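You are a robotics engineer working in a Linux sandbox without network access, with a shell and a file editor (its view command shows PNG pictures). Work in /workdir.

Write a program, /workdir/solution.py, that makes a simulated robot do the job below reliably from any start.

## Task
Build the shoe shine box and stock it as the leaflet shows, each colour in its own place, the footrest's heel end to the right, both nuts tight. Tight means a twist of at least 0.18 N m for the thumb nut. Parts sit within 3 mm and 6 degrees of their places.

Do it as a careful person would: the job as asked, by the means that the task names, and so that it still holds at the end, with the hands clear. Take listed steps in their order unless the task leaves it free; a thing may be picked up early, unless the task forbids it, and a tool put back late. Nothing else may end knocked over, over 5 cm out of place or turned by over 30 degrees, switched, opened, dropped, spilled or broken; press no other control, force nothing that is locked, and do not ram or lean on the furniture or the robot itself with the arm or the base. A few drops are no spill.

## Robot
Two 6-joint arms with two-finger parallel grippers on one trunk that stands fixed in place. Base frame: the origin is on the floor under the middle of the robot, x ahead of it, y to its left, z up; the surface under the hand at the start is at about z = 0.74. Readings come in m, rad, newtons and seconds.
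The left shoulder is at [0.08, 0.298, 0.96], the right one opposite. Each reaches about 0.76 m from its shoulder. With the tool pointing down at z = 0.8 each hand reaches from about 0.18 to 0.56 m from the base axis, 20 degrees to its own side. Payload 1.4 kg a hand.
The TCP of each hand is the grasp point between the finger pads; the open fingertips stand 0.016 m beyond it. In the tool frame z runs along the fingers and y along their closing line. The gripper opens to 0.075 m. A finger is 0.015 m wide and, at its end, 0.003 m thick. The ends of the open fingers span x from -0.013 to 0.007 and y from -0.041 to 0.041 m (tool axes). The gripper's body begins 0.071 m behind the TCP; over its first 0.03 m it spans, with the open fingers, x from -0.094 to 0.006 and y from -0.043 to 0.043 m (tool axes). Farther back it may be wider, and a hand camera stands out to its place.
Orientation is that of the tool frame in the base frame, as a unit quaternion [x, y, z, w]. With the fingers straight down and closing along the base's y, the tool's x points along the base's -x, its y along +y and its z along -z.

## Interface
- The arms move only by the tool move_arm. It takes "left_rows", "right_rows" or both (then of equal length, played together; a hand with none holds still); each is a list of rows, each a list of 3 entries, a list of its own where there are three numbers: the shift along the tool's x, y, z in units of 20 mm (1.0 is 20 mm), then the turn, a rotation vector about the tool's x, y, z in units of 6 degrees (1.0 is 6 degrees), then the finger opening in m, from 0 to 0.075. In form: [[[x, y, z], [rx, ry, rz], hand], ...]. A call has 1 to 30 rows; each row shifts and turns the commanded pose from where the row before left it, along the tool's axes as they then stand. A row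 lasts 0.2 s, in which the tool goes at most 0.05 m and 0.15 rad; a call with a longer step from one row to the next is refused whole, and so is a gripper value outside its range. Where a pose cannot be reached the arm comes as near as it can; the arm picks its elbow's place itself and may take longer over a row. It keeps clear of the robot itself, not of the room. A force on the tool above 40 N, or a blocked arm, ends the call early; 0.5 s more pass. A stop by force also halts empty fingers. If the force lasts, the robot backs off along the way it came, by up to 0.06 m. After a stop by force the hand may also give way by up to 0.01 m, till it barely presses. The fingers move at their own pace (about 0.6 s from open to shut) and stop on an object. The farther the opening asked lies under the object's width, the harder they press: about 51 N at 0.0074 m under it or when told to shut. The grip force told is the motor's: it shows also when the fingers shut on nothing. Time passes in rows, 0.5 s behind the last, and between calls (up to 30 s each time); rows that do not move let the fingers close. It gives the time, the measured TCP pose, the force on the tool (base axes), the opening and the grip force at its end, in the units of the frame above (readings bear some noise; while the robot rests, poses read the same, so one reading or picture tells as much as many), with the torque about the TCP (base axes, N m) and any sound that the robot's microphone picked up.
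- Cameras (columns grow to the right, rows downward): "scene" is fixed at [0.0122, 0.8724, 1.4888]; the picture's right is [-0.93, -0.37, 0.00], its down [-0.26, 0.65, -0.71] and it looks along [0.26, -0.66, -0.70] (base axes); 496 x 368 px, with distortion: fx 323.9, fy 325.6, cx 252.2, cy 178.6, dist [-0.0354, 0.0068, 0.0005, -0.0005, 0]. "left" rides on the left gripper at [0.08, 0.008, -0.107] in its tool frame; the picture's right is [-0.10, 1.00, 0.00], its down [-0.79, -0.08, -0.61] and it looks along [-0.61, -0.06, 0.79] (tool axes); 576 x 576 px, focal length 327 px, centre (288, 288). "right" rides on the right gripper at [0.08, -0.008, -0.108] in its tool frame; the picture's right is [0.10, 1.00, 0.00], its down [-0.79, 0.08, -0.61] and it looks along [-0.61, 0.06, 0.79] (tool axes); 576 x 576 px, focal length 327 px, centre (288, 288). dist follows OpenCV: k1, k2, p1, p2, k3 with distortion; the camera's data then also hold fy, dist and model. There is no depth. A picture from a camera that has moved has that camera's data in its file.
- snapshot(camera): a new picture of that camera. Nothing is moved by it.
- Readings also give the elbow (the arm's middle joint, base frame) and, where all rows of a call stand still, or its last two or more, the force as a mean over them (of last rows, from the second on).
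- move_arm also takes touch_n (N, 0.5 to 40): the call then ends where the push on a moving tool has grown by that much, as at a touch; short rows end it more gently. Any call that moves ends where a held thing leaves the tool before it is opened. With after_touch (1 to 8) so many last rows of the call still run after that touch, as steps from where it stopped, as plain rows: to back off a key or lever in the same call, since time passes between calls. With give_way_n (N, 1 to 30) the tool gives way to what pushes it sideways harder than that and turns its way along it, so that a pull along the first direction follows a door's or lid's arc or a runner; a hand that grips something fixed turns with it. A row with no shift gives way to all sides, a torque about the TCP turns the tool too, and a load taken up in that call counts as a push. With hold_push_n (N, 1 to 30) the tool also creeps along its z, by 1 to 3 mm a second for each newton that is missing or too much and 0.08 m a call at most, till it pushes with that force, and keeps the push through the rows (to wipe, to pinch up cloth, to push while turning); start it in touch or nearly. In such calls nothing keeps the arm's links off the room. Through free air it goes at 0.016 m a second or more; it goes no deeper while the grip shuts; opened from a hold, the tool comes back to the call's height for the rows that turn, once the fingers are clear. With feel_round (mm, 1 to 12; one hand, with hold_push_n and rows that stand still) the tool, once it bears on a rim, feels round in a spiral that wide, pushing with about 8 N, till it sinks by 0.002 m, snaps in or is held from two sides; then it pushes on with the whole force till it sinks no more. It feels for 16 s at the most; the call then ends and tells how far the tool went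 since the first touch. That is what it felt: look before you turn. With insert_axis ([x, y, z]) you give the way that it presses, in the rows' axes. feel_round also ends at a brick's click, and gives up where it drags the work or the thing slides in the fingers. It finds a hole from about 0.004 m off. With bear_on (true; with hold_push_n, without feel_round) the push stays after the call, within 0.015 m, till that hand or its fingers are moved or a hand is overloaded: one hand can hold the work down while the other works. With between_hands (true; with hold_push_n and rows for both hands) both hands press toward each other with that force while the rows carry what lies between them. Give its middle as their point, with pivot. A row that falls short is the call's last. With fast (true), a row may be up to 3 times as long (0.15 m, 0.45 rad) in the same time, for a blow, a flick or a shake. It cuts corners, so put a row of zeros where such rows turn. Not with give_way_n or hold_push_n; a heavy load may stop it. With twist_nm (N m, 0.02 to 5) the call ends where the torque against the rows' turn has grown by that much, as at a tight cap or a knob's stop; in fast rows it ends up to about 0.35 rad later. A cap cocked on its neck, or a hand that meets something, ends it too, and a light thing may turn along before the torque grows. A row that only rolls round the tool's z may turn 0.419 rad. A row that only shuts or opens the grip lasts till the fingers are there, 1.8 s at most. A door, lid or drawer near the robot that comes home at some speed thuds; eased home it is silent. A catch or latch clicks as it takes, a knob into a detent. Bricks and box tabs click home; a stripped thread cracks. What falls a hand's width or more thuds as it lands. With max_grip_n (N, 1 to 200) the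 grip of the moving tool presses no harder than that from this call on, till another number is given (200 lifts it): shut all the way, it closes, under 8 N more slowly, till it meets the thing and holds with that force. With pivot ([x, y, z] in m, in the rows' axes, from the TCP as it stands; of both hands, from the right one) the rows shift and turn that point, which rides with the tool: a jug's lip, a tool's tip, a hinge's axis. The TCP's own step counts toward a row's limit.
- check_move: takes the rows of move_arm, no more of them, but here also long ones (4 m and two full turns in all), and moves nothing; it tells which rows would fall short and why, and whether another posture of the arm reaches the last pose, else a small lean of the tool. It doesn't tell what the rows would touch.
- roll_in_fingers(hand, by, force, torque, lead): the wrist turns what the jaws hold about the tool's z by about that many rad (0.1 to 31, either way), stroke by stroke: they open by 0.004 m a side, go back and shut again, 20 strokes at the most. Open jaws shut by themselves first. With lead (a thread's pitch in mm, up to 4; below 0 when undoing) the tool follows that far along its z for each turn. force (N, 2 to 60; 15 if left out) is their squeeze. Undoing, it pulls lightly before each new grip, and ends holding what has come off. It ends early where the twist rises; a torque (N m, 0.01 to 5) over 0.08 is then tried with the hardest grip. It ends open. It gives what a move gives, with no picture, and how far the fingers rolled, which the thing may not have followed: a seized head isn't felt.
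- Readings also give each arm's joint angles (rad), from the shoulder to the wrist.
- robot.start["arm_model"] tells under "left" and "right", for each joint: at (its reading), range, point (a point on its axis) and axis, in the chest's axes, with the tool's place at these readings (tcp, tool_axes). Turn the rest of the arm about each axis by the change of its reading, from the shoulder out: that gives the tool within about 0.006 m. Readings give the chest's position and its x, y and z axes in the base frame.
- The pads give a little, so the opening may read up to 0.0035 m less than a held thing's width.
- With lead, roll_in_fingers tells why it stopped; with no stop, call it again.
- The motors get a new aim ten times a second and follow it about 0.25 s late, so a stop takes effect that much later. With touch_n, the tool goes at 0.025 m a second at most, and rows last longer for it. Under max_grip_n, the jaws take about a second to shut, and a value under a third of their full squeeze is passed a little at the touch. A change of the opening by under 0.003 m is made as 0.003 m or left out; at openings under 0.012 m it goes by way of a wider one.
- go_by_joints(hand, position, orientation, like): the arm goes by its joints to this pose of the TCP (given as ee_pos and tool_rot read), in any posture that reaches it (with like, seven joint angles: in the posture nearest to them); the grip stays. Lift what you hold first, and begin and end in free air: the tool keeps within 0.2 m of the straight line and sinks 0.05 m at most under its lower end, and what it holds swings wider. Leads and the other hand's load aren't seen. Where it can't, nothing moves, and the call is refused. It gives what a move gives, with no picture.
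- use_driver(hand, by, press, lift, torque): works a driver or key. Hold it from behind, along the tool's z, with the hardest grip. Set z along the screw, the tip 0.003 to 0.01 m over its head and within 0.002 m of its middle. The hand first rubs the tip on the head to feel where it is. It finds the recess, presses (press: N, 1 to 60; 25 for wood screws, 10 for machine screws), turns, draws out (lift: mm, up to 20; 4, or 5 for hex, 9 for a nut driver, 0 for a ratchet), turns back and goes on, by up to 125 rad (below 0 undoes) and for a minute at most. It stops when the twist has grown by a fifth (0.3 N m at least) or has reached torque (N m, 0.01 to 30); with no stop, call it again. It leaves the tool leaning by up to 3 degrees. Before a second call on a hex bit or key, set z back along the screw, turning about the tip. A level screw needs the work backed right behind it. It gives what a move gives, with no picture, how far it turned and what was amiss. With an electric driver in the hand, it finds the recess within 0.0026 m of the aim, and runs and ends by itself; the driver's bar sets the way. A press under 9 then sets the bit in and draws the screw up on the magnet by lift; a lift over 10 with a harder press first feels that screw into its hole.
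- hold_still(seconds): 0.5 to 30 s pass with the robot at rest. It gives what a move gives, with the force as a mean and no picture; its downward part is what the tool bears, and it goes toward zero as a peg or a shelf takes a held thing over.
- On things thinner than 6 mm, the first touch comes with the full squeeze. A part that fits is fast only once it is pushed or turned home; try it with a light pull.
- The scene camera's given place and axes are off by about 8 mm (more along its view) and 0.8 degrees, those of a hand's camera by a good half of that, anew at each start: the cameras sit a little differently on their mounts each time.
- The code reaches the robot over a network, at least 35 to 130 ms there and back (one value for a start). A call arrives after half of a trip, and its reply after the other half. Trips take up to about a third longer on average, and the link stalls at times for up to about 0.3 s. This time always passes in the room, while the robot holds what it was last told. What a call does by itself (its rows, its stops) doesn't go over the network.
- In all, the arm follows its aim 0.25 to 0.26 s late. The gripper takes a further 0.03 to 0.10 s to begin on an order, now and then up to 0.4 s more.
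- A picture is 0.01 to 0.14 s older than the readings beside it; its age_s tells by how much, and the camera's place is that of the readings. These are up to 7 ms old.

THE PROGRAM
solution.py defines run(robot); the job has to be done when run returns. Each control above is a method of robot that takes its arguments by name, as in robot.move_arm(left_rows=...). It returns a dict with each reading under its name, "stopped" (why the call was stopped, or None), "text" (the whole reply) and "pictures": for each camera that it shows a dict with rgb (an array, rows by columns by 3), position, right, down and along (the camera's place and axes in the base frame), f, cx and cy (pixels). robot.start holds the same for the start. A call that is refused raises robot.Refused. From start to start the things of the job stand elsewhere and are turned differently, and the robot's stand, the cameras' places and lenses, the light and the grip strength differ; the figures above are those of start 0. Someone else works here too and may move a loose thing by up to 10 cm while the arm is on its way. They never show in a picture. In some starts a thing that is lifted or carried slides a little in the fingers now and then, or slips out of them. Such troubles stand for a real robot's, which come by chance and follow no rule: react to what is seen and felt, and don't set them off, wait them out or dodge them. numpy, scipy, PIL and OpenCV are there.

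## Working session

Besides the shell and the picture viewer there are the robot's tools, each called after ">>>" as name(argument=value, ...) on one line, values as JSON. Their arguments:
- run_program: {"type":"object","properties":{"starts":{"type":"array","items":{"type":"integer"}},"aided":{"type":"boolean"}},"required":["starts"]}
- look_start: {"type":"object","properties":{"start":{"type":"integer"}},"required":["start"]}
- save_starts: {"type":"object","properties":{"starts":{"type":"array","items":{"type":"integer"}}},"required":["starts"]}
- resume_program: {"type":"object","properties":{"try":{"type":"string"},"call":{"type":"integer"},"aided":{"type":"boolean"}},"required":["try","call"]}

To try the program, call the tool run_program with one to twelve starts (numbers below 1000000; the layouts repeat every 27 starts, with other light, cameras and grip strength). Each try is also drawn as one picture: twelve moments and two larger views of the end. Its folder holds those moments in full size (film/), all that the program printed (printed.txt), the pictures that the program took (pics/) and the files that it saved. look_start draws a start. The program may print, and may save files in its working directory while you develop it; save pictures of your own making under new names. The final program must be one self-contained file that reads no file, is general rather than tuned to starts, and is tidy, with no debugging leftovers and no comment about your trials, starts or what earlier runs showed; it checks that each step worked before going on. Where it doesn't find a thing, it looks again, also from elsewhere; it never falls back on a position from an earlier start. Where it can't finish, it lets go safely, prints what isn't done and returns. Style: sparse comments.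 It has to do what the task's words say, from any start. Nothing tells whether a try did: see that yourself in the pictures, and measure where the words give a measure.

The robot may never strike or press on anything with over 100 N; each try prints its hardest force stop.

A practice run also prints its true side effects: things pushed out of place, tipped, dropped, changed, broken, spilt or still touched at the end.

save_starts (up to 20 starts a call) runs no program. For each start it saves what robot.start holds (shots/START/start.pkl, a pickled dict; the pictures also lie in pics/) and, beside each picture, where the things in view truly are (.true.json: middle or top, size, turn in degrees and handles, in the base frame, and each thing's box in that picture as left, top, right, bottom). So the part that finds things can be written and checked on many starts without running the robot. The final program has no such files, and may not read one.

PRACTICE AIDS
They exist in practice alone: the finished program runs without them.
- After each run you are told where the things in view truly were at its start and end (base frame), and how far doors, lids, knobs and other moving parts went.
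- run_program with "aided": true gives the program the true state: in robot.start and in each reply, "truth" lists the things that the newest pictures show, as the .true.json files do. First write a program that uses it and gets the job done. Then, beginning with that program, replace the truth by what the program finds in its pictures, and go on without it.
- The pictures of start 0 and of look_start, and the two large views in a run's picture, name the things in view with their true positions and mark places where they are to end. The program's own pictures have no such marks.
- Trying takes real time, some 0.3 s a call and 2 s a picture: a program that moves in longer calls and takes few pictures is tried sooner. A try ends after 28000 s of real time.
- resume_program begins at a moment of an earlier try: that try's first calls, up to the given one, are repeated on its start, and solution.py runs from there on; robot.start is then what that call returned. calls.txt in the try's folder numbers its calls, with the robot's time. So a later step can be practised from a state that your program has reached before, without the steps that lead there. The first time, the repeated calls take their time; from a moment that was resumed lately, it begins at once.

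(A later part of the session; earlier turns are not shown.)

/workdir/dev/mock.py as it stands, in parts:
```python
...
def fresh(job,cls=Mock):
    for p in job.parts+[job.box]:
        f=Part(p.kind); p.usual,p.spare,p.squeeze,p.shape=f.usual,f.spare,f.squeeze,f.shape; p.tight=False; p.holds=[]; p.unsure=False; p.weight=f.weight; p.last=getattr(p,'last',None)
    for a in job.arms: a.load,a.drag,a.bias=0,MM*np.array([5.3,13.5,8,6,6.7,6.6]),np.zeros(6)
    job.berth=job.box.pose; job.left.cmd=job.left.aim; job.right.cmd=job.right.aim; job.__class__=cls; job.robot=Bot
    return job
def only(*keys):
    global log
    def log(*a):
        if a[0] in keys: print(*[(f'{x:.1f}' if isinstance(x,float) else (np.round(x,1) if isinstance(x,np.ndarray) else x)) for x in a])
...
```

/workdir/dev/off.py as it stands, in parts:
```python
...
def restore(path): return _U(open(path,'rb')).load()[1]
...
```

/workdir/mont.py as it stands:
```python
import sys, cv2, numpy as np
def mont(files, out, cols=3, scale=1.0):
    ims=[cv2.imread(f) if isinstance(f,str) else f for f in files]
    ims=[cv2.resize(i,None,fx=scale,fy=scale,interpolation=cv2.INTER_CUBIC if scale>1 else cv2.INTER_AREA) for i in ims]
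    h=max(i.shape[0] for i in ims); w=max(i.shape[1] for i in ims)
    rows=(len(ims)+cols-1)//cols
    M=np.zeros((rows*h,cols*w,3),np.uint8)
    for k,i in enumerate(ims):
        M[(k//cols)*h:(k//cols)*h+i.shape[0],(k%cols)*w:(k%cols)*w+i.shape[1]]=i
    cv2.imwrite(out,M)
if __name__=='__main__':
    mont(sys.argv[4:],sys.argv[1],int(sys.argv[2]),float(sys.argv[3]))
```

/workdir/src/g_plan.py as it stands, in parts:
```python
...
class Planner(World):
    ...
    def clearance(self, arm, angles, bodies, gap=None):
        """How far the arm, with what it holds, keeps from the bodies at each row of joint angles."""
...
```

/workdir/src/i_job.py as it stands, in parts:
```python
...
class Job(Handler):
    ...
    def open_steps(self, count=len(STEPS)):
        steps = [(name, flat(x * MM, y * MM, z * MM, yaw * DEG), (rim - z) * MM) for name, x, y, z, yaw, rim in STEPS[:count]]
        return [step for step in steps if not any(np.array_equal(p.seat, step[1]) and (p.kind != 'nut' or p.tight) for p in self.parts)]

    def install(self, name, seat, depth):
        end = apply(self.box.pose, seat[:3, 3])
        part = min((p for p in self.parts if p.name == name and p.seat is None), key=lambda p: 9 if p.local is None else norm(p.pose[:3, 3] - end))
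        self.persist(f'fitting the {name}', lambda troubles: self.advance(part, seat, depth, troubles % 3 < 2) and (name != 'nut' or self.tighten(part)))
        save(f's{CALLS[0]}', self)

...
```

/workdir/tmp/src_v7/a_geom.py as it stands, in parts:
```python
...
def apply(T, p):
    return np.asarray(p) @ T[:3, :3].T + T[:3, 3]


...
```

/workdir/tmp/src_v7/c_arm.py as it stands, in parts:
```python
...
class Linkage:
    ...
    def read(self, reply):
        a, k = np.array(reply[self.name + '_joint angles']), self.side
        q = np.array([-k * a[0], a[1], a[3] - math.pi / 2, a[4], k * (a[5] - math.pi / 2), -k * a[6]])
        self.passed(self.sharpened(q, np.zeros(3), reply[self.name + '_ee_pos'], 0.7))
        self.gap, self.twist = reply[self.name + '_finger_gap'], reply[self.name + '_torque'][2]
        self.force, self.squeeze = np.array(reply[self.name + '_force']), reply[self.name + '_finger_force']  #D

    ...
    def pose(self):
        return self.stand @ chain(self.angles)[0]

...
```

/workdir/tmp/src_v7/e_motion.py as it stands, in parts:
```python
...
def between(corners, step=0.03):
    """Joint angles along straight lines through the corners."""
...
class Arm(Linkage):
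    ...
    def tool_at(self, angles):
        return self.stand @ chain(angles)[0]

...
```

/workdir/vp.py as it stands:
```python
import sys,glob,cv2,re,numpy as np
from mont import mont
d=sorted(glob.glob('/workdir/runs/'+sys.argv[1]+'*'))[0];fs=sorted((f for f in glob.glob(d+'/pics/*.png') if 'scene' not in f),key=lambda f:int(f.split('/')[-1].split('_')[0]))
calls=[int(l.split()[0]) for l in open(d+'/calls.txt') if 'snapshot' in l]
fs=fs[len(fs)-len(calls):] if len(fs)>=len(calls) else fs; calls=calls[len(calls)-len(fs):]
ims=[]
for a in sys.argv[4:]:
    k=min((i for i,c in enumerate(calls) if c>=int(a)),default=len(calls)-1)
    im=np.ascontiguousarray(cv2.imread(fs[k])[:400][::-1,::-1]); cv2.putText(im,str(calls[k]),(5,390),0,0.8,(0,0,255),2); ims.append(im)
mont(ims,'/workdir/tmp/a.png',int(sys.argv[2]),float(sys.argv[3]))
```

```bash
cd /workdir; export OMP_NUM_THREADS=1 OPENBLAS_NUM_THREADS=1; grep -n "def make_hand" -A48 src/b_parts.py | cut -c1-170; cat > tmp/k.py <<'E'
exec(open('/workdir/dev/mock.py').read())
job=restore('/workdir/runs/031_start94/s130.pk')
for p in job.parts:
    if p.kind in('upright','short divider'): print(p.name,p.pose[:3,3]*1e3,apply(p.pose,p.shape.skin)[:,2].max())
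job=fresh(job); only('PLAN')
arm=job.left
ups=[(p.shape,p.pose) for p in job.parts if p.kind=='upright']
_r=Planner.route
def route(s,arm,goal,gap,wary=(),**k):
    out=_r(s,arm,goal,gap,wary,**k)
    print('vias',len(out),'wary',len(wary))
    path=between([arm.angles]+list(out))
    T=arm.tool_at(path); c=s.clearance(arm,path,ups,gap); c2=s.clearance(arm,path,ups,0.021)
    for t,a,b in list(zip(T,c,c2))[::2]: print(t[:3,3]*1e3,t[:3,2],round(a*1e3,1),round(b*1e3,1))
    raise SystemExit
Planner.route=route
job.install(*job.open_steps()[0])
E
python3 tmp/k.py
```

```text
189:def make_hand(gap_mm):
190-    s = Shape(None)
191-    for side in (1, -1):
192-        rings = finger_rings(gap_mm * MM, side)
193-        for i, j in ((0, 2), (2, 4), (4, 5), (5, 7)):
194-            s.solid(np.vstack(rings[i:j + 1]))
195-        for a, b in zip(rings[:4], rings[1:5]):
196-            s.line(a[1], b[1])
197-            s.line(a[3], b[3])
198-        s.line(rings[0][0], rings[0][1], weight=2)
199-    s.block(-94, 6, -43, 43, -95, -64, edges=False)
200-    s.rod(-44, 0, -215, -95, 32, ends=(0, 0), weight=0)
201-    return s.done()
202-
203-
204-@cache
205-def hand_balls(gap_mm):
206-    """Balls (x, y, z, radius) that cover a hand with its camera; the fingers' come first."""
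207-    balls, sections = [], np.array(FINGER[::-1])
208-    for z in (13.8, 10, 5.5, 0, -6, -13, -21, -31, -43, -57):
209-        back, inner, outer = (np.interp(z, sections[:, 0], sections[:, k]) for k in (1, 2, 3))
210-        r = (outer - inner) / 2
211-        for x in np.linspace(back + r, FINGER_FRONT - r, 1 + math.ceil((FINGER_FRONT - back - 2 * r) / (2 + 1.5 * r))):
212-            balls += [(x, side * (gap_mm / 2 + inner + r), z, r) for side in (1, -1)]
213-    balls += [(x, y, -80, 16) for x in (-81, -62, -44, -26, -7) for y in (-29, -10, 10, 29)]
214-    balls += [(-44, 0, z, r) for z, r in ((-115, 34), (-145, 36), (-175, 44))]
215-    balls += [(x, 0, -115, 12) for x in (0, 20, 40, 60)] + [(86, y, -116, 19) for y in (-7, 7)]
216-    return np.array(balls) * MM
217-
218-
219-@cache
220-def make_stalk():
221-    s = Shape(None)
222-    s.block(-20, 80, -12, 12, -122, -108, edges=False)
223-    s.block(73, 99, -21, 21, -130, -102, edges=False)
224-    return s.done()
225-
226-
227-@cache
228-def make_link(length_mm, radius_mm):
229-    s = Shape(None)
230-    s.rod(0, 0, -radius_mm, length_mm + radius_mm, radius_mm, ends=(0, 0), weight=0)
231-    return s.done()
232-
233-
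234-@cache
235-def make_trunk():
236-    s = Shape(None)
237-    s.block(-100, 182, -375, 375, 800, 895, edges=False)
upright [360.63 332.56 746.32] 0.8831234450406339
upright [444.62 347.53 745.77] 0.8825755839032388
short divider [414.37 -48.72 749.49] 0.7789966801208787
short divider [247.86 363.03 748.08] 0.7775386830395867
PLAN short divider 1.7 left [16.9  0.  22.8] 5.0 14.0 (5, 0) [540. 160. 740.] False
vias 3 wary 1
[476.52  72.58 955.65] [ 0.12 -0.57 -0.81] 30.0 30.0
[477.45  72.19 966.87] [ 0.12 -0.57 -0.81] 30.0 30.0
[477.85  72.03 978.05] [ 0.12 -0.57 -0.81] 30.0 30.0
[477.71  72.08 989.17] [ 0.12 -0.57 -0.81] 30.0 30.0
[ 477.05   72.36 1000.19] [ 0.12 -0.57 -0.81] 30.0 30.0
[476.79  85.02 999.72] [ 0.13 -0.55 -0.83] 30.0 30.0
[475.82 109.73 988.1 ] [ 0.13 -0.51 -0.85] 30.0 30.0
[472.91 134.06 976.85] [ 0.13 -0.48 -0.87] 30.0 30.0
[468.09 157.87 965.97] [ 0.13 -0.44 -0.89] 30.0 30.0
[461.44 181.01 955.48] [ 0.12 -0.4  -0.91] 30.0 30.0
[453.03 203.33 945.41] [ 0.11 -0.37 -0.92] 30.0 30.0
[442.95 224.71 935.76] [ 0.1  -0.34 -0.94] 30.0 30.0
[431.29 245.01 926.55] [ 0.08 -0.3  -0.95] 30.0 30.0
[418.16 264.13 917.78] [ 0.06 -0.27 -0.96] 30.0 30.0
[403.68 281.96 909.48] [ 0.03 -0.25 -0.97] 29.2 30.0
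[387.95 298.41 901.64] [ 0.01 -0.22 -0.97] 20.9 26.4
[371.1  313.39 894.28] [-0.02 -0.2  -0.98] 13.9 7.4
[353.26 326.84 887.4 ] [-0.06 -0.18 -0.98] 16.4 -2.3
[334.57 338.68 881.  ] [-0.09 -0.17 -0.98] 20.9 4.8
[315.14 348.87 875.1 ] [-0.13 -0.15 -0.98] 15.2 6.4
[295.12 357.37 869.7 ] [-0.16 -0.14 -0.98] 13.1 12.9
[274.65 364.15 864.8 ] [-0.2  -0.14 -0.97] 8.4 16.0
[264.81 367.07 855.27] [-0.22 -0.13 -0.97] 2.1 17.3
[265.32 367.25 840.83] [-0.22 -0.13 -0.97] -6.2 11.5
[265.14 367.19 826.58] [-0.22 -0.13 -0.97] -6.5 10.6
[264.28 366.89 812.54] [-0.22 -0.13 -0.97] -14.7 4.1
```

```bash
cd /workdir; ls runs/031_start94/film; python3 vp.py 031_start94 2 1.2 130 132
```

```text
00_0s.png
01_30s.png
02_64s.png
03_115s.png
04_159s.png
05_205s.png
06_258s.png
07_328s.png
08_412s.png
09_550s.png
10_702s.png
11_863s.png
```

View /workdir/tmp/a.png

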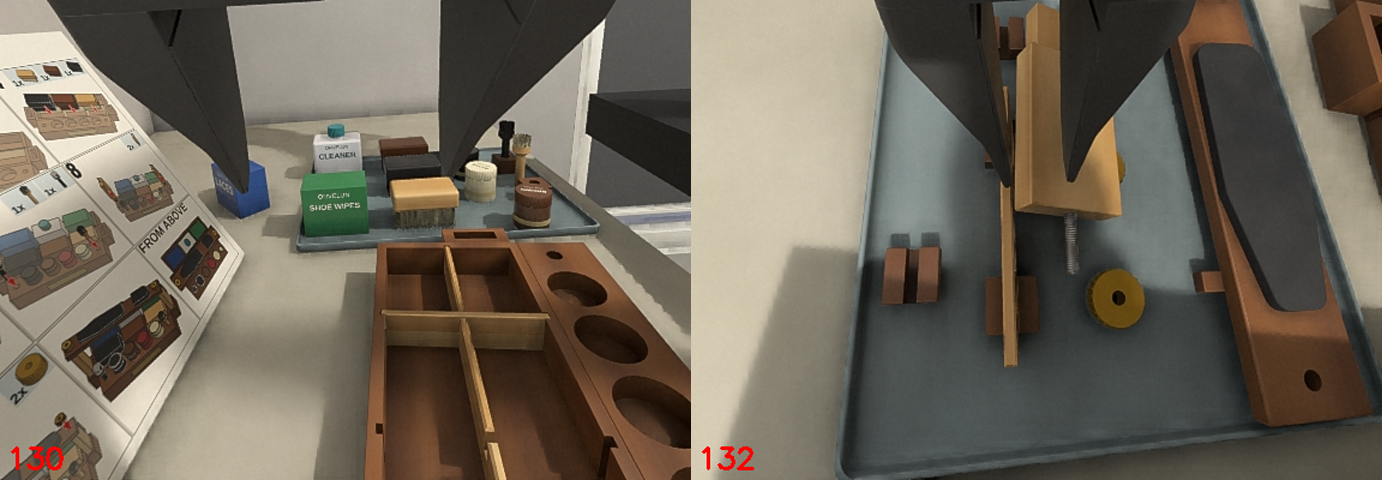

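```bash
cd /workdir; cat src/f_world.py
```

```text
# ---------------------------------------------------------------- what stands where

def spread(across, up, tilt, yaw):
    """A pose covariance from spreads in mm and degrees."""
    return np.diag([across * MM, across * MM, up * MM, tilt * DEG, tilt * DEG, yaw * DEG]) ** 2


MAP = 400, 250
DIVIDERS, LOOSE = ('long divider', 'short divider'), ('brush', 'carton', 'flask')
STOCK = LOOSE + ('jar', 'dauber')
ROUND, TILTS = 24, (-28, -14, -7, 0, 7, 14, 21, 28, 35, 42, 49, 56, 62, 67)
COLOURS = {('brush', 'black'): 'black', ('brush', 'brown'): 'chestnut', ('brush', 'natural'): 'beech',
           ('carton', 'blue'): 'blue', ('carton', 'green'): 'green',
           ('jar', 'black'): 'black', ('jar', 'brown'): 'mocha', ('jar', 'oxblood'): 'oxblood', ('jar', 'neutral'): 'cream',
           ('dauber', 'black'): 'black', ('dauber', 'natural'): 'beech'}


def along(yaw, width, places, heights, y=0):
    """Grasps (x, y, z, yaw, width, cost) along a line of a part, the best first; in mm and degrees."""
    return [(x, y, z, yaw, width, 0.1 * (i + j) + 0.002 * width) for i, x in enumerate(places) for j, z in enumerate(heights)]


def both_ways(holds):
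    return holds + [(-x, -y, z, yaw + 180, width, cost) for x, y, z, yaw, width, cost in holds]


# For each kind: its shape, its turns of symmetry, the squeeze that it bears and its grasps.
KINDS = {'box': (make_box, 1, 200, both_ways(along(0, 66, (0, 50, -50, 100, -100), (29,), -62.5)
                                             + along(0, 9, (0, 75, -75, 100, -100), (29,), 92.5)
                                             + along(90, 9, (58,), (29,), 135.5) + along(90, 9, (58,), (29,), -135.5))),
         'footrest': (make_footrest, 1, 200, both_ways(along(0, 50, (0, -30, 30, -60, 60), (3, 7)))),
         'flask': (make_flask, 2, 30, along(0, 48, (0, -12, -27), (42, 48, 54))),
         'brush': (make_brush, 2, 200, along(0, 48, (0, -12, -25), (40.5, 42.5))),
         'carton': (make_carton, 2, 10, along(0, 48, (0, -12, -27), (42, 48, 54, 58))),
         'jar': (make_jar, ROUND, 200, along(0, 40, (0,), (32, 37, 41))),
         'upright': (make_upright, 2, 200, along(90, 16, (0,), (80, 92, 102)) + along(0, 50, (0,), (80, 92, 102))),
         'nut': (make_nut, ROUND, 200, along(0, 25, (0,), (9.5, 11))),
         'long divider': (lambda: make_divider(134.5, (-44.5, 44.5), True), 2, 200, along(0, 5, (0, -20, -70), (14, 20))),
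         'short divider': (lambda: make_divider(61.5, (0,), False), 2, 200, along(0, 5, (15, -28, -34), (15, 22))),
         'dauber': (make_dauber, ROUND, 200, along(0, 24, (0,), (62, 65)))}

# Where a part that has fallen over can be pinched from any side: x, z, the axis across, the width, and the fingertips' depth.
PINCHES = {'footrest': [(x, 6, 1, 50, 5) for x in (-100, -40, 40, 100)] + [(x, 6, 2, 12, 9) for x in (-142, 40, 142)],
           'flask': [(x, z, 1, 48, 7) for x in (-22, 22) for z in (15, 45)] + [(x, 31.7, 2, 63.5, -6) for x in (-27, 27)],
           'brush': [(x, 37, 1, 48, 7) for x in (-22, 0, 22)] + [(x, 24, 2, 48, -6) for x in (-22, 22)],
           'carton': [(x, z, 1, 48, 7) for x in (-22, 22) for z in (15, 45)] + [(x, 32, 2, 64, -6) for x in (-22, 22)],
           'jar': [(0, z, 1, 40, 7) for z in (9, 23, 37)],
           'upright': [(0, z, k, width, 6) for z in (42, 70, 98) for k, width in ((0, 16), (1, 50))],
           'nut': [(0, 6, 1, 25, 5)],
           'long divider': [(x, 14.6, k, width, depth) for x in (-90, -20, 20, 90) for k, width, depth in ((1, 5, 7), (2, 30, 1.2))],
           'short divider': [(x, 14.6, k, width, depth) for x in (-45, -22, 22, 45) for k, width, depth in ((1, 5, 7), (2, 30, 1.2))],
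           'dauber': [(0, 62, 1, 24, 7)] + [(0, z, 1, 12, 4) for z in (15, 35)]}
WEIGHTS = {'footrest': 1.8, 'flask': 1.4, 'upright': 0.6, 'brush': 0.5, 'jar': 0.5, 'carton': 0.4}
Grips = namedtuple('Grips', 'grasps widths costs')
TIP = 15.4 * MM


class Part(Thing):
    def __init__(self, kind, colour=None):
        make, self.folds, self.squeeze, holds = KINDS[kind]
        super().__init__(f'{colour} {kind}' if colour else kind, make(), COLOURS.get((kind, colour)))
        self.kind, self.weight, self.seat, self.last, self.tight = kind, WEIGHTS.get(kind, 0.1), None, None, False
        self.holds, self.unsure = [], False
        self.twins = np.array([flat(0, 0, 0, 2 * math.pi * k / self.folds) for k in range(self.folds)])
        rows = [(flat(0, 0, z * MM, yaw * DEG) @ tool_down(x * MM, y * MM, 0, 0, tilt) @ frame(-PAD * EZ), width * MM,
                 cost + 0.5 * (tilt / 40) ** 2 + 0.003 * abs(tilt))
                for x, y, z, yaw, width, cost in holds for tilt in TILTS]
        self.usual = Grips(*map(np.array, zip(*rows)))
        for x, z, k, width, depth in PINCHES.get(kind, ()):
            for side, angle in itertools.product((1, -1)[:1 + (self.folds != ROUND)], range(0, 360, 15)):
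                across = np.eye(3)[k] * side
                ahead = turn(across * angle * DEG) @ np.eye(3)[k - 1]
                rows.append((frame((x * MM, 0, z * MM), np.c_[cross(across, ahead), across, ahead]) @ frame((depth * MM - TIP) * EZ), width * MM, 0.8))
        self.spare = Grips(*map(np.array, zip(*rows)))

    @property
    def upright(self):
        return self.pose[2, 2] > 0.97

    @property
    def holder(self):
        return self.parent if isinstance(self.parent, Arm) else None

    def lengthwise(self, pose):
        """How far a long part may be mistaken along itself."""
        slip = np.r_[pose[:3, 0], 0, 0, 0] * 0.08 * self.shape.hi[0]
        return np.outer(slip, slip)

    def doubt(self, across, up, tilt, yaw):
        return spread(across, up, tilt, 0 if self.folds == ROUND and self.local is not None and self.upright else yaw)


def cell_of(points):
    return tuple(np.clip(np.rint((points[..., k] + at) / 0.004), 0, n - 1).astype(np.int32) for k, at, n in zip((1, 0), (0.8, 0), MAP))


def make_kit():
    return ([Part('footrest'), Part('flask')] + [Part(*key) for key in COLOURS if key[0] != 'dauber']
            + [Part(kind) for kind in ('upright', 'nut') * 2 + ('long divider',) + ('short divider',) * 2]
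            + [Part('dauber', colour) for colour in ('natural', 'black')])


class World:
    """The robot, the things around it and what the pictures tell of them."""

    CELL = 0.005

    def __init__(self, robot):
        self.robot = robot
        self.left, self.right = self.arms = [Arm(name, self) for name in ('left', 'right')]
        self.box, self.leaflet = Part('box'), Thing('leaflet', make_leaflet())
        self.trays = [Thing('parts tray', make_tray(123, PARTS_HOLDERS)), Thing('stock tray', make_tray(138, STOCK_HOLDERS))]
        self.parts = make_kit()
        self.things = [self.box, self.leaflet] + self.trays + self.parts
        self.belief = Belief(self.arms, self.things + [arm.hand for arm in self.arms])

    def call(self, control, **arguments):
        reply = getattr(self.robot, control)(**arguments)
        for arm in self.arms:
            arm.read(reply)
        return reply

    def other(self, arm):
        return self.right if arm is self.left else self.left

    def known(self, *but):
        return [t for t in self.things if t.local is not None and t not in but]

    @property
    def cargo(self):
        return [p for p in self.parts if p.parent is self.box]

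    def put(self, thing, pose, covariance, parent=None):
        thing.parent, thing.local = parent, inv(parent.pose) @ pose if parent else pose
        R = np.kron(np.eye(2), parent.pose[:3, :3] if parent else np.eye(3))
        self.belief.reset(thing.span, R.T @ covariance @ R)

    def loosen(self, thing, covariance):
        R = np.kron(np.eye(2), thing.parent.pose[:3, :3] if thing.parent else np.eye(3))
        self.belief.widen(thing.span, R.T @ covariance @ R)

    def picture(self, arm, strained=False):
        picture = self.robot.snapshot(camera=arm.name)['pictures'][arm.name]
        arm.q = arm.sharpened(arm.q, arm.mount[:3, 3], picture['position'], 0.4)
        self.belief.shake(arm, 2.5 if strained else 1)
        return View(arm, picture, [(shape, pose, -6 * MM) for shape, pose in self.other(arm).bodies()])

    def screens(self, thing):
        bodies = [(t.shape, t.pose, 0.25 * MM) for t in self.known(thing)]
        return lambda view: bodies + view.robot(thing is not view.arm.hand)

    def match(self, view, thing, slack=0):
        view.refresh()
        A, S = self.belief.relative(view, thing)
        return A, Match([view], thing.shape, thing.pose, S + slack, self.screens(thing))

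    def track(self, view, thing, least=0.55, slack=None):
        """Fit a thing in a picture and learn from it; None where too little of it is in view."""
        A, match = self.match(view, thing)
        if not match.enough:
            return None
        if slack is not None and (match.quality < least + 0.2 or match.surprise > 16):
            wider = self.match(view, thing, slack)[1]
            if wider.quality > max(least + 0.05, match.quality + 0.03 - 0.003 * match.surprise):
                self.loosen(thing, slack)
                match = wider
        log('track', view.arm.name, thing.name, f'q {match.quality:.2f} n {match.count:.0f} s {match.surprise:.0f}', match.nudge * 1e3)
        if match.quality < least or match.surprise > 45:
            return False
        keep = np.eye(6)
        if thing in self.parts:
            # The size of a small thing in the picture tells little of its distance.
            ray = np.r_[apply(thing.pose, thing.shape.middle) - view.eye, 0, 0, 0]
            ray *= norm(ray) / view.f / thing.shape.reach * (2 if thing.holder else 1)
            keep -= np.outer(match.H @ ray, ray) / (1 + ray @ match.H @ ray)
        self.belief.absorb(A, keep @ match.H, keep @ match.g)
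        view.refresh()
        return True

    def touch(self, thing, base, point):
        """Learn that the thing's underside rests on this point of the base."""
        point, size, H = apply(base.pose, point), len(self.belief.P), np.diag([0, 0, 1 / 0.0003, 0, 0, 0]) ** 2
        self.belief.absorb(thing.sway(point, size) - base.sway(point, size), H, H[2] * apply(inv(thing.pose), point)[2])

    def refit(self, view, thing, starts, S, handicap=lambda pose: 0):
        """Move the thing to where it fits best near one of the starts, if that is clearly better than where it is."""
        stay = self.match(view, thing)[1]
        if stay.quality > 0.85 or not stay.enough:
            return False

        def beats(fit):
            gain = 0.12 if thing.kind in DIVIDERS else 0.07 + 0.6 / math.sqrt(fit.count + 1)
            return fit.quality - handicap(fit.pose) > max(0.5, stay.quality + gain) and fit.count > 0.4 * stay.count

        fits = [Match([view], thing.shape, T, S, self.screens(thing)) for T in starts]
        fits = [m for m in fits if beats(m) and not self.collides(thing, m.pose)]
        if fits:
            best = max(fits, key=lambda m: m.quality * m.count / (m.count + 8) - handicap(m.pose))
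            log('REFIT', thing.name, f'q {stay.quality:.2f} -> {best.quality:.2f}', offset(best.pose, thing.pose) * 1e3)
            self.put(thing, best.pose, S * 0.2, thing.parent)
        return bool(fits)

    def ground(self, xy):
        on_tray = [np.all(np.abs(apply(inv(t.pose), (*xy, TABLE))[:2]) < t.shape.hi[:2]) for t in self.trays if t.local is not None]
        return TRAY if any(on_tray) else TABLE

    def relief(self, *but):
        """The height of what stands on the table, cell by cell."""
        top = np.full(MAP, TABLE, np.float32)
        for hull in sorted((apply(t.pose, h) for t in self.known(*but) if not isinstance(t.parent, Arm) for h in t.shape.hulls),
                           key=lambda h: h[:, 2].max()):
            cv2.fillConvexPoly(top, cv2.convexHull(np.stack(cell_of(hull)[::-1], 1)), float(hull[:, 2].max()))
        return top

    def floor_plan(self, *but, front=-0.19):
        """A function that tells how far points of the table top are from its edges and from all that stands on it."""
        free = (self.relief(*but) < TRAY + 0.003).astype(np.uint8)
        for xs, ys in (((front, -2), (-2, 2)), ((-2, 2), (-0.62, -2))):
            beyond = apply(self.aisle, [(x, y, 0) for x in xs for y in ys])
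            cv2.fillConvexPoly(free, cv2.convexHull(np.rint((beyond[:, :2] + (0, 0.8)) / 0.004).astype(np.int32)), 0)
        gaps = cv2.distanceTransform(free, cv2.DIST_L2, 5) * 0.004
        return lambda points: gaps[cell_of(points)]

    def layers(self, thing, views, corner, size):
        """A function that gives, for each level, how much the views agree on the thing's colours in each cell."""
        evidence = [v.evidence(thing, self.known(thing, *self.trays)) for v in views]

        @cache
        def layer(level):
            total = sum(v.on_plane(e, shifted(corner, level * 0.004 * EZ), self.CELL, size) for v, e in zip(views, evidence))
            return np.pad(np.exp((total[..., 0] - 0.06 * len(views)) / (total[..., 1] + 0.05 * len(views))) - 0.2, 50)
        return layer

    def tumbles(self, part, views, around, reach, most):
        """Like guesses, for a part that may lie any way up on whatever stands around a point."""
        rng, top, n = np.random.default_rng(len(views)), self.relief(part), int((2.5 * reach + part.shape.reach) / self.CELL)
        corner = flat(*(around[:2] - n * self.CELL), TABLE)
        layer = self.layers(part, views, corner, (2 * n, 2 * n))
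        volume = np.array([layer(k) for k in range(55)])
        skin, inside, halo = (p - part.shape.middle for p in (part.shape.skin[:70], part.shape.probes[0], part.shape.halo))

        def mean(points):
            i, j, k = np.moveaxis(np.rint((points - corner[:3, 3]) / (self.CELL, self.CELL, 0.004)).astype(int) + (50, 50, 0), -1, 0)
            return (volume[np.clip(k, 0, 54), np.clip(j, 0, 2 * n + 99), np.clip(i, 0, 2 * n + 99)] * (k >= 0)).mean(1)

        count = 20000
        faces = np.array([about(0, a * math.pi / 2) for a in (0, 0, 1, 2, 3)] + [about(1, a * math.pi / 2) for a in (1, 3)])
        rest, lean = faces[rng.integers(7, size=count)], rng.normal(size=(count, 3)) * rng.choice([0, 0, 0.15, 0.45], (count, 1))
        lean[:, 2] = rng.uniform(-math.pi, math.pi, count)
        xy = around[:2] + rng.normal(size=(count, 2)) * reach * rng.choice([0.4, 1], (count, 1))
        for step in (0.012, 0.008, 0.005, 0.003, 0):
            T = np.tile(np.eye(4), (len(xy), 1, 1))
            T[:, :2, 3], T[:, :3, :3] = xy, about(2, lean[:, 2]) @ about(1, lean[:, 1]) @ about(0, lean[:, 0]) @ rest
            points = carried(T, skin)
            T[:, 2, 3] = (top[cell_of(points)] - points[..., 2]).max(1)
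            points = carried(T, inside)
            scores = mean(points) - 0.6 * mean(carried(T, halo)) - 0.04 * np.linalg.norm(xy - around[:2], axis=1) / reach
            scores -= 0.03 * np.minimum(np.abs(lean[:, :2]).sum(1) / 0.1, 1)
            marks = np.c_[points.mean(1), points.std(1), 0.015 * T[:, 2, 2]]
            order, kept = np.argsort(-scores)[:3000], []
            while len(order) and len(kept) < (150 if step else most):
                kept.append(order[0])
                order = order[np.linalg.norm(marks[order] - marks[order[0]], axis=1) > 0.009]
            if step:
                k = np.repeat(kept, 40)
                noise = rng.normal(size=(len(k), 5)) * step * (np.arange(len(k)) % 40 > 0)[:, None]
                noise[:, 2:4] *= rng.random((len(k), 1)) < 0.5
                xy, lean, rest = xy[k] + noise[:, :2], lean[k] + noise[:, 2:] / part.shape.reach, rest[k]
        return [(float(scores[k]), T[k] @ frame(-part.shape.middle)) for k in kept]

    def guesses(self, thing, views, rests, yaws, window, most):
        """Poses at which the pictures have the thing's colours, the likeliest first."""
        origin, x0, x1, y0, y1 = window
        corner = flat(*apply(origin, (x0, y0, 0))[:2], 0, yaw_of(origin))
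        size = int((x1 - x0) / self.CELL), int((y1 - y0) / self.CELL)
        layer = self.layers(thing, views, corner, size)

        def mean(points):
            cells = np.rint(points / (self.CELL, self.CELL, 0.004)).astype(int) + (50, 50, 0)
            return sum(layer(k)[j:j + size[1], i:i + size[0]] for i, j, k in cells) / len(cells)

        inside, beside = thing.shape.probes
        poses = [flat(0, 0, 0, yaw) @ rest for rest in rests for yaw in yaws]
        scores = np.array([mean(apply(T, inside)) - 0.8 * mean(apply(T, beside)) for T in poses])
        middles = np.array([apply(T, thing.shape.middle) for T in poses])
        corners = np.array([apply(T, inside) for T in poses]) - middles[:, None]
        found = []
        while len(found) < most and scores.max() > 0.06:
            k, j, i = np.unravel_index(scores.argmax(), scores.shape)
            found.append((float(scores[k, j, i]), corner @ shifted(poses[k], (i * self.CELL, j * self.CELL, 0))))
            apart = [np.linalg.norm(corners - corners[k] * (s, s, 1), axis=2).max(1) for s in (1, -1)[:1 + (thing.folds > 1)]]
            for n in np.flatnonzero(np.min(apart, 0) < 0.5 * thing.shape.reach):
                u, v = np.rint((middles[k, :2] - middles[n, :2]) / self.CELL).astype(int) + (i, j)
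                cv2.circle(scores[n], (int(u), int(v)), int(2 + thing.shape.reach / 0.025), 0, -1)
        return found

    def tint(self, thing, pose, views, paint=None):
        """From 0 to 1, how well the thing's surface would have its colours at this pose."""
        screens = self.screens(thing)
        found = [v.likeness(paint or thing.paint_of(p))[pixels] for v in views
                 for p, pixels in v.patches(thing.shape, pose, screens(v)) if not paint or p == 'own']
        found = np.concatenate(found + [np.zeros(3)])
        return float(found.mean())

    def right_way_up(self, carton, pose, views):
        """The pose or its upside-down twin, whichever has the carton's white print on the upper half."""
        spots, screens = MM * np.array(list(itertools.product(range(-24, 25, 3), (-24.6, 24.6), range(35, 54, 2)))), self.screens(carton)

        def paleness(T):
            points, colours = apply(T, spots), [np.ones((20, 3))]
            for view in self.best_views(carton, pose, views, 6):
                seen = points[view.sees(points, screens(view) + [(carton.shape, T, 0)])]
                colours.append(view.light[tuple(np.rint(view.project(seen)).astype(int).T[::-1])] + 1e-6)
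            return np.mean(np.vstack(colours).min(1) / np.vstack(colours).max(1)) + 0.02 * T[2, 2]

        return max(pose, pose @ frame(2 * carton.shape.middle, about(0, math.pi)), key=paleness)

    def grounded(self, part, pose, views):
        """Fit a lying part anew on the ground, level if that will do, unless it lies on something."""
        middle, k = apply(pose, part.shape.middle), np.abs(pose[2, :3]).argmax()
        level = frame(middle, turn(cross(pose[:3, k] * np.sign(pose[2, k]), EZ))) @ frame(-middle) @ pose
        lifts = [max(self.ground(p[:2]) - p[2] for p in apply(T, part.shape.skin[:100])) for T in (level, pose)]
        if lifts[1] < -0.003:
            return pose
        fits = [Match(self.best_views(part, pose, views, 4), part.shape, raised(T, lift), spread(5, 0.3, 0.3, 2) + part.lengthwise(T), self.screens(part))
                for T, lift in zip((level, pose), lifts)]
        log('grounded', np.array(lifts) * 1e3, [f'{m.quality:.2f}' for m in fits])
        return fits[int(fits[1].quality > fits[0].quality + 0.08)].pose

    def best_views(self, thing, pose, views, most):
        screens, points = self.screens(thing), apply(pose, thing.shape.probes[0])
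        worth = [v.sees(points, screens(v)).mean() ** 2 / norm(v.eye - pose[:3, 3]) for v in views]
        return [views[k] for k in np.argsort(worth)[::-1][:most] if worth[k] > 0.2]

    def collides(self, thing, pose):
        points = apply(pose, thing.shape.skin)
        return any(t.shape.buries(apply(inv(t.pose), points)).mean() > 0.08 for t in self.known(thing))

    def find(self, part, views, window, around=None, reach=0.0):
        """Search the pictures for a part that stands in the window or lies around a point; tells whether it was found."""
        part.parent = part.local = None
        size, turns = norm(part.shape.hi[:2]), part.folds != ROUND
        steps = 2 * int(math.pi * size / part.folds / 0.008) + 2 if turns else 1
        rest = flat(0, 0, TRAY + (0.008 if part.kind == 'footrest' else 0.001))
        standing = self.guesses(part, views, [rest], np.arange(steps) * 2 * math.pi / part.folds / steps, window, 9)
        searches = [(standing, spread(4, 2.5, 1.2, turns * min(14, 0.4 / size)))]
        if reach:
            searches.append((self.tumbles(part, views, around, reach, 16), spread(4, 3, *[min(9, 0.3 / part.shape.reach)] * 2)))
        best = 0.28, None
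        for leads, S in searches:
            bar = -1
            for score, pose in leads:
                if score < bar:
                    break
                near, M = self.best_views(part, pose, views, 4), moved_to(pose[:3, 3], apply(pose, part.shape.middle))
                match = Match(near, part.shape, pose, M @ S @ M.T + part.lengthwise(pose), self.screens(part))
                if match.count < 15 or self.collides(part, match.pose):
                    continue
                tint = self.tint(part, match.pose, near)
                merit = min(match.quality, match.quality ** 2 / 0.6) * tint ** 0.6 * (0.8 + 0.4 * score) * match.count / (match.count + 10)
                # The leaflet's print is easily taken for a part in front of it.
                merit *= min(1, 0.5 + 6 * self.leaflet.shape.distance(apply(inv(self.leaflet.pose) @ match.pose, part.shape.skin)).mean())
                log('find', part.name, f'{score:.2f} q {match.quality:.2f} n {match.count:.0f} tint {tint:.2f} m {merit:.2f}', match.pose[:3, 3] * 1e3, match.pose[:3, 2], yaw_of(match.pose) / DEG)
                if merit > best[0] + 0.02 * (leads is not standing):
                    best, bar = (merit, match.pose), score * (merit + 0.15) * (leads is standing)
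        if best[1] is not None:
            pose = best[1] if best[1][2, 2] > 0.97 else self.grounded(part, best[1], views)
            pose = self.right_way_up(part, pose, views) if part.kind == 'carton' else pose
            self.put(part, pose, spread(1.5, 1, 1, 2 * (turns or pose[2, 2] < 0.97)))
        return best[1] is not None

    def revisit(self, views, things):
        """Learn from earlier pictures, those that are surest of their place first."""
        now, left = [(arm.q, arm.slack) for arm in self.arms], list(views)

        def recall(view):
            view.arm.q, view.arm.slack = view.q, view.slack
            self.belief.shake(view.arm)
            view.refresh()
            return sum(view.sees(apply(t.pose, t.shape.probes[0]), view.robot()).mean() ** 2 / np.trace(self.belief.relative(view, t)[1][:3, :3])
                       for t in things if t not in self.parts)

        while left:
            view = max(left, key=recall)
            left.remove(view)
            recall(view)
            for thing in [view.arm.hand] * (view.gap > OPEN - 0.001) + things:
                self.track(view, thing, 0.5)
        for arm, (q, slack) in zip(self.arms, now):
            arm.q, arm.slack = q, slack
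            self.belief.shake(arm)

    def find_box(self, views):
        best = 70, self.box.local
        leads = [(score, pose, view) for view in views for score, pose in
                 self.guesses(self.box, [view], [flat(0, 0, TABLE)], np.arange(30) * 6 * DEG, (np.eye(4), 0.2, 0.8, -0.4, 0.4), 1)]
        for _, pose, view in sorted(leads, key=lambda lead: -lead[0]):
            for yaw in (0, math.pi):
                self.box.local = pose @ flat(0, 0, 0, yaw)
                match = Match([view], self.box.shape, self.box.pose, spread(12, 14, 3, 5), self.screens(self.box))
                merit = match.count * (match.quality - 0.6)
                log('box', view.arm.name, f'q {match.quality:.2f} n {match.count:.0f}', match.pose[:3, 3] * 1e3, yaw_of(match.pose) / DEG)
                if merit > best[0]:
                    best = merit, flat(*match.pose[:2, 3], TABLE, yaw_of(match.pose))
            if best[0] > 170:
                break
        self.box.local = best[1]
        if best[0] > 70:
            self.put(self.box, best[1], spread(25, 0, 0, 5))
        return best[0] > 70

    def find_trays(self, views):
        """Put each tray where it fits a picture best; gives these pictures, or None if a tray is missing."""
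        y, clearest = self.box.pose[1, 3], []
        for tray, side in zip(self.trays, (1, -1)):
            window, best = (np.eye(4), 0.15, 0.75, *sorted((y + side * 0.15, y + side * 0.55))), (0, None, None)
            for _, pose in self.guesses(tray, views, [flat(0, 0, TABLE)], np.arange(-30, 31, 3) * DEG, window, 3):
                for view in self.best_views(tray, pose, views, 3):
                    match = Match([view], tray.shape, pose, spread(12, 3, 0.6, 3), self.screens(tray))
                    log('tray', f'q {match.quality:.2f} n {match.count:.0f}', match.pose[:3, 3] * 1e3, yaw_of(match.pose) / DEG)
                    best = max(best, (match.count * (match.quality - 0.4), match.pose, view), key=lambda option: option[0])
            if best[0] < 10:
                return None
            self.put(tray, flat(*best[1][:2, 3], TABLE, yaw_of(best[1])), spread(8, 0.3, 0, 1.5))
            clearest.append(best[2])
        return clearest

    def calibrate(self, views):
        """Learn the arms' errors from the box and the trays, and find the leaflet."""
        for arm in self.arms:
            self.belief.reset(arm.span, np.diag(0.4 * arm.SPREAD) ** 2)
        self.put(self.box, self.box.pose, spread(6, 0, 0, 1))
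        self.revisit(views, [self.box])
        for tray, view in zip(self.trays, self.find_trays(views) or ()):
            self.revisit([view], [self.box, tray])
        for _ in range(2):
            self.revisit(views, [self.box] + self.trays)
        behind = self.aisle @ flat(0.225, 0, 0)
        match = Match(self.best_views(self.box, self.box.pose, views, 6), self.leaflet.shape, behind, spread(25, 1, 0.5, 4),
                      self.screens(self.leaflet))
        log('leaflet', f'q {match.quality:.2f} n {match.count:.0f}', (inv(self.aisle) @ match.pose)[:3, 3] * 1e3, match.nudge[3:] / DEG)
        self.put(self.leaflet, match.pose if match.quality > 0.4 else behind, spread(3, 1, 0.5, 1))

    @property
    def aisle(self):
        """The middle of the free strip between the trays, with x along it."""
        ends = [apply(t.pose, (0, -side * t.shape.hi[1], 0)) for t, side in zip(self.trays, (1, -1))]
        return flat(*np.mean(ends, 0)[:2], TABLE, np.mean([yaw_of(t.pose) for t in self.trays]))

    def tell_colours(self, kind, views):
        """Give each found part of a kind the colour that suits the whole set best."""
        parts = [p for p in self.parts if p.kind == kind and p.local is not None and p.parent is None]
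        labels = [(p.name, p.colour) for p in parts]
        fit = np.log([[0.02 + self.tint(p, p.pose, views, colour) for _, colour in labels] for p in parts])
        log('colours', kind, np.exp(fit).round(2).tolist())
        for part, k in zip(parts, max(itertools.permutations(range(len(parts))), key=lambda o: fit[np.arange(len(o)), o].sum())):
            part.name, part.colour = labels[k]
```

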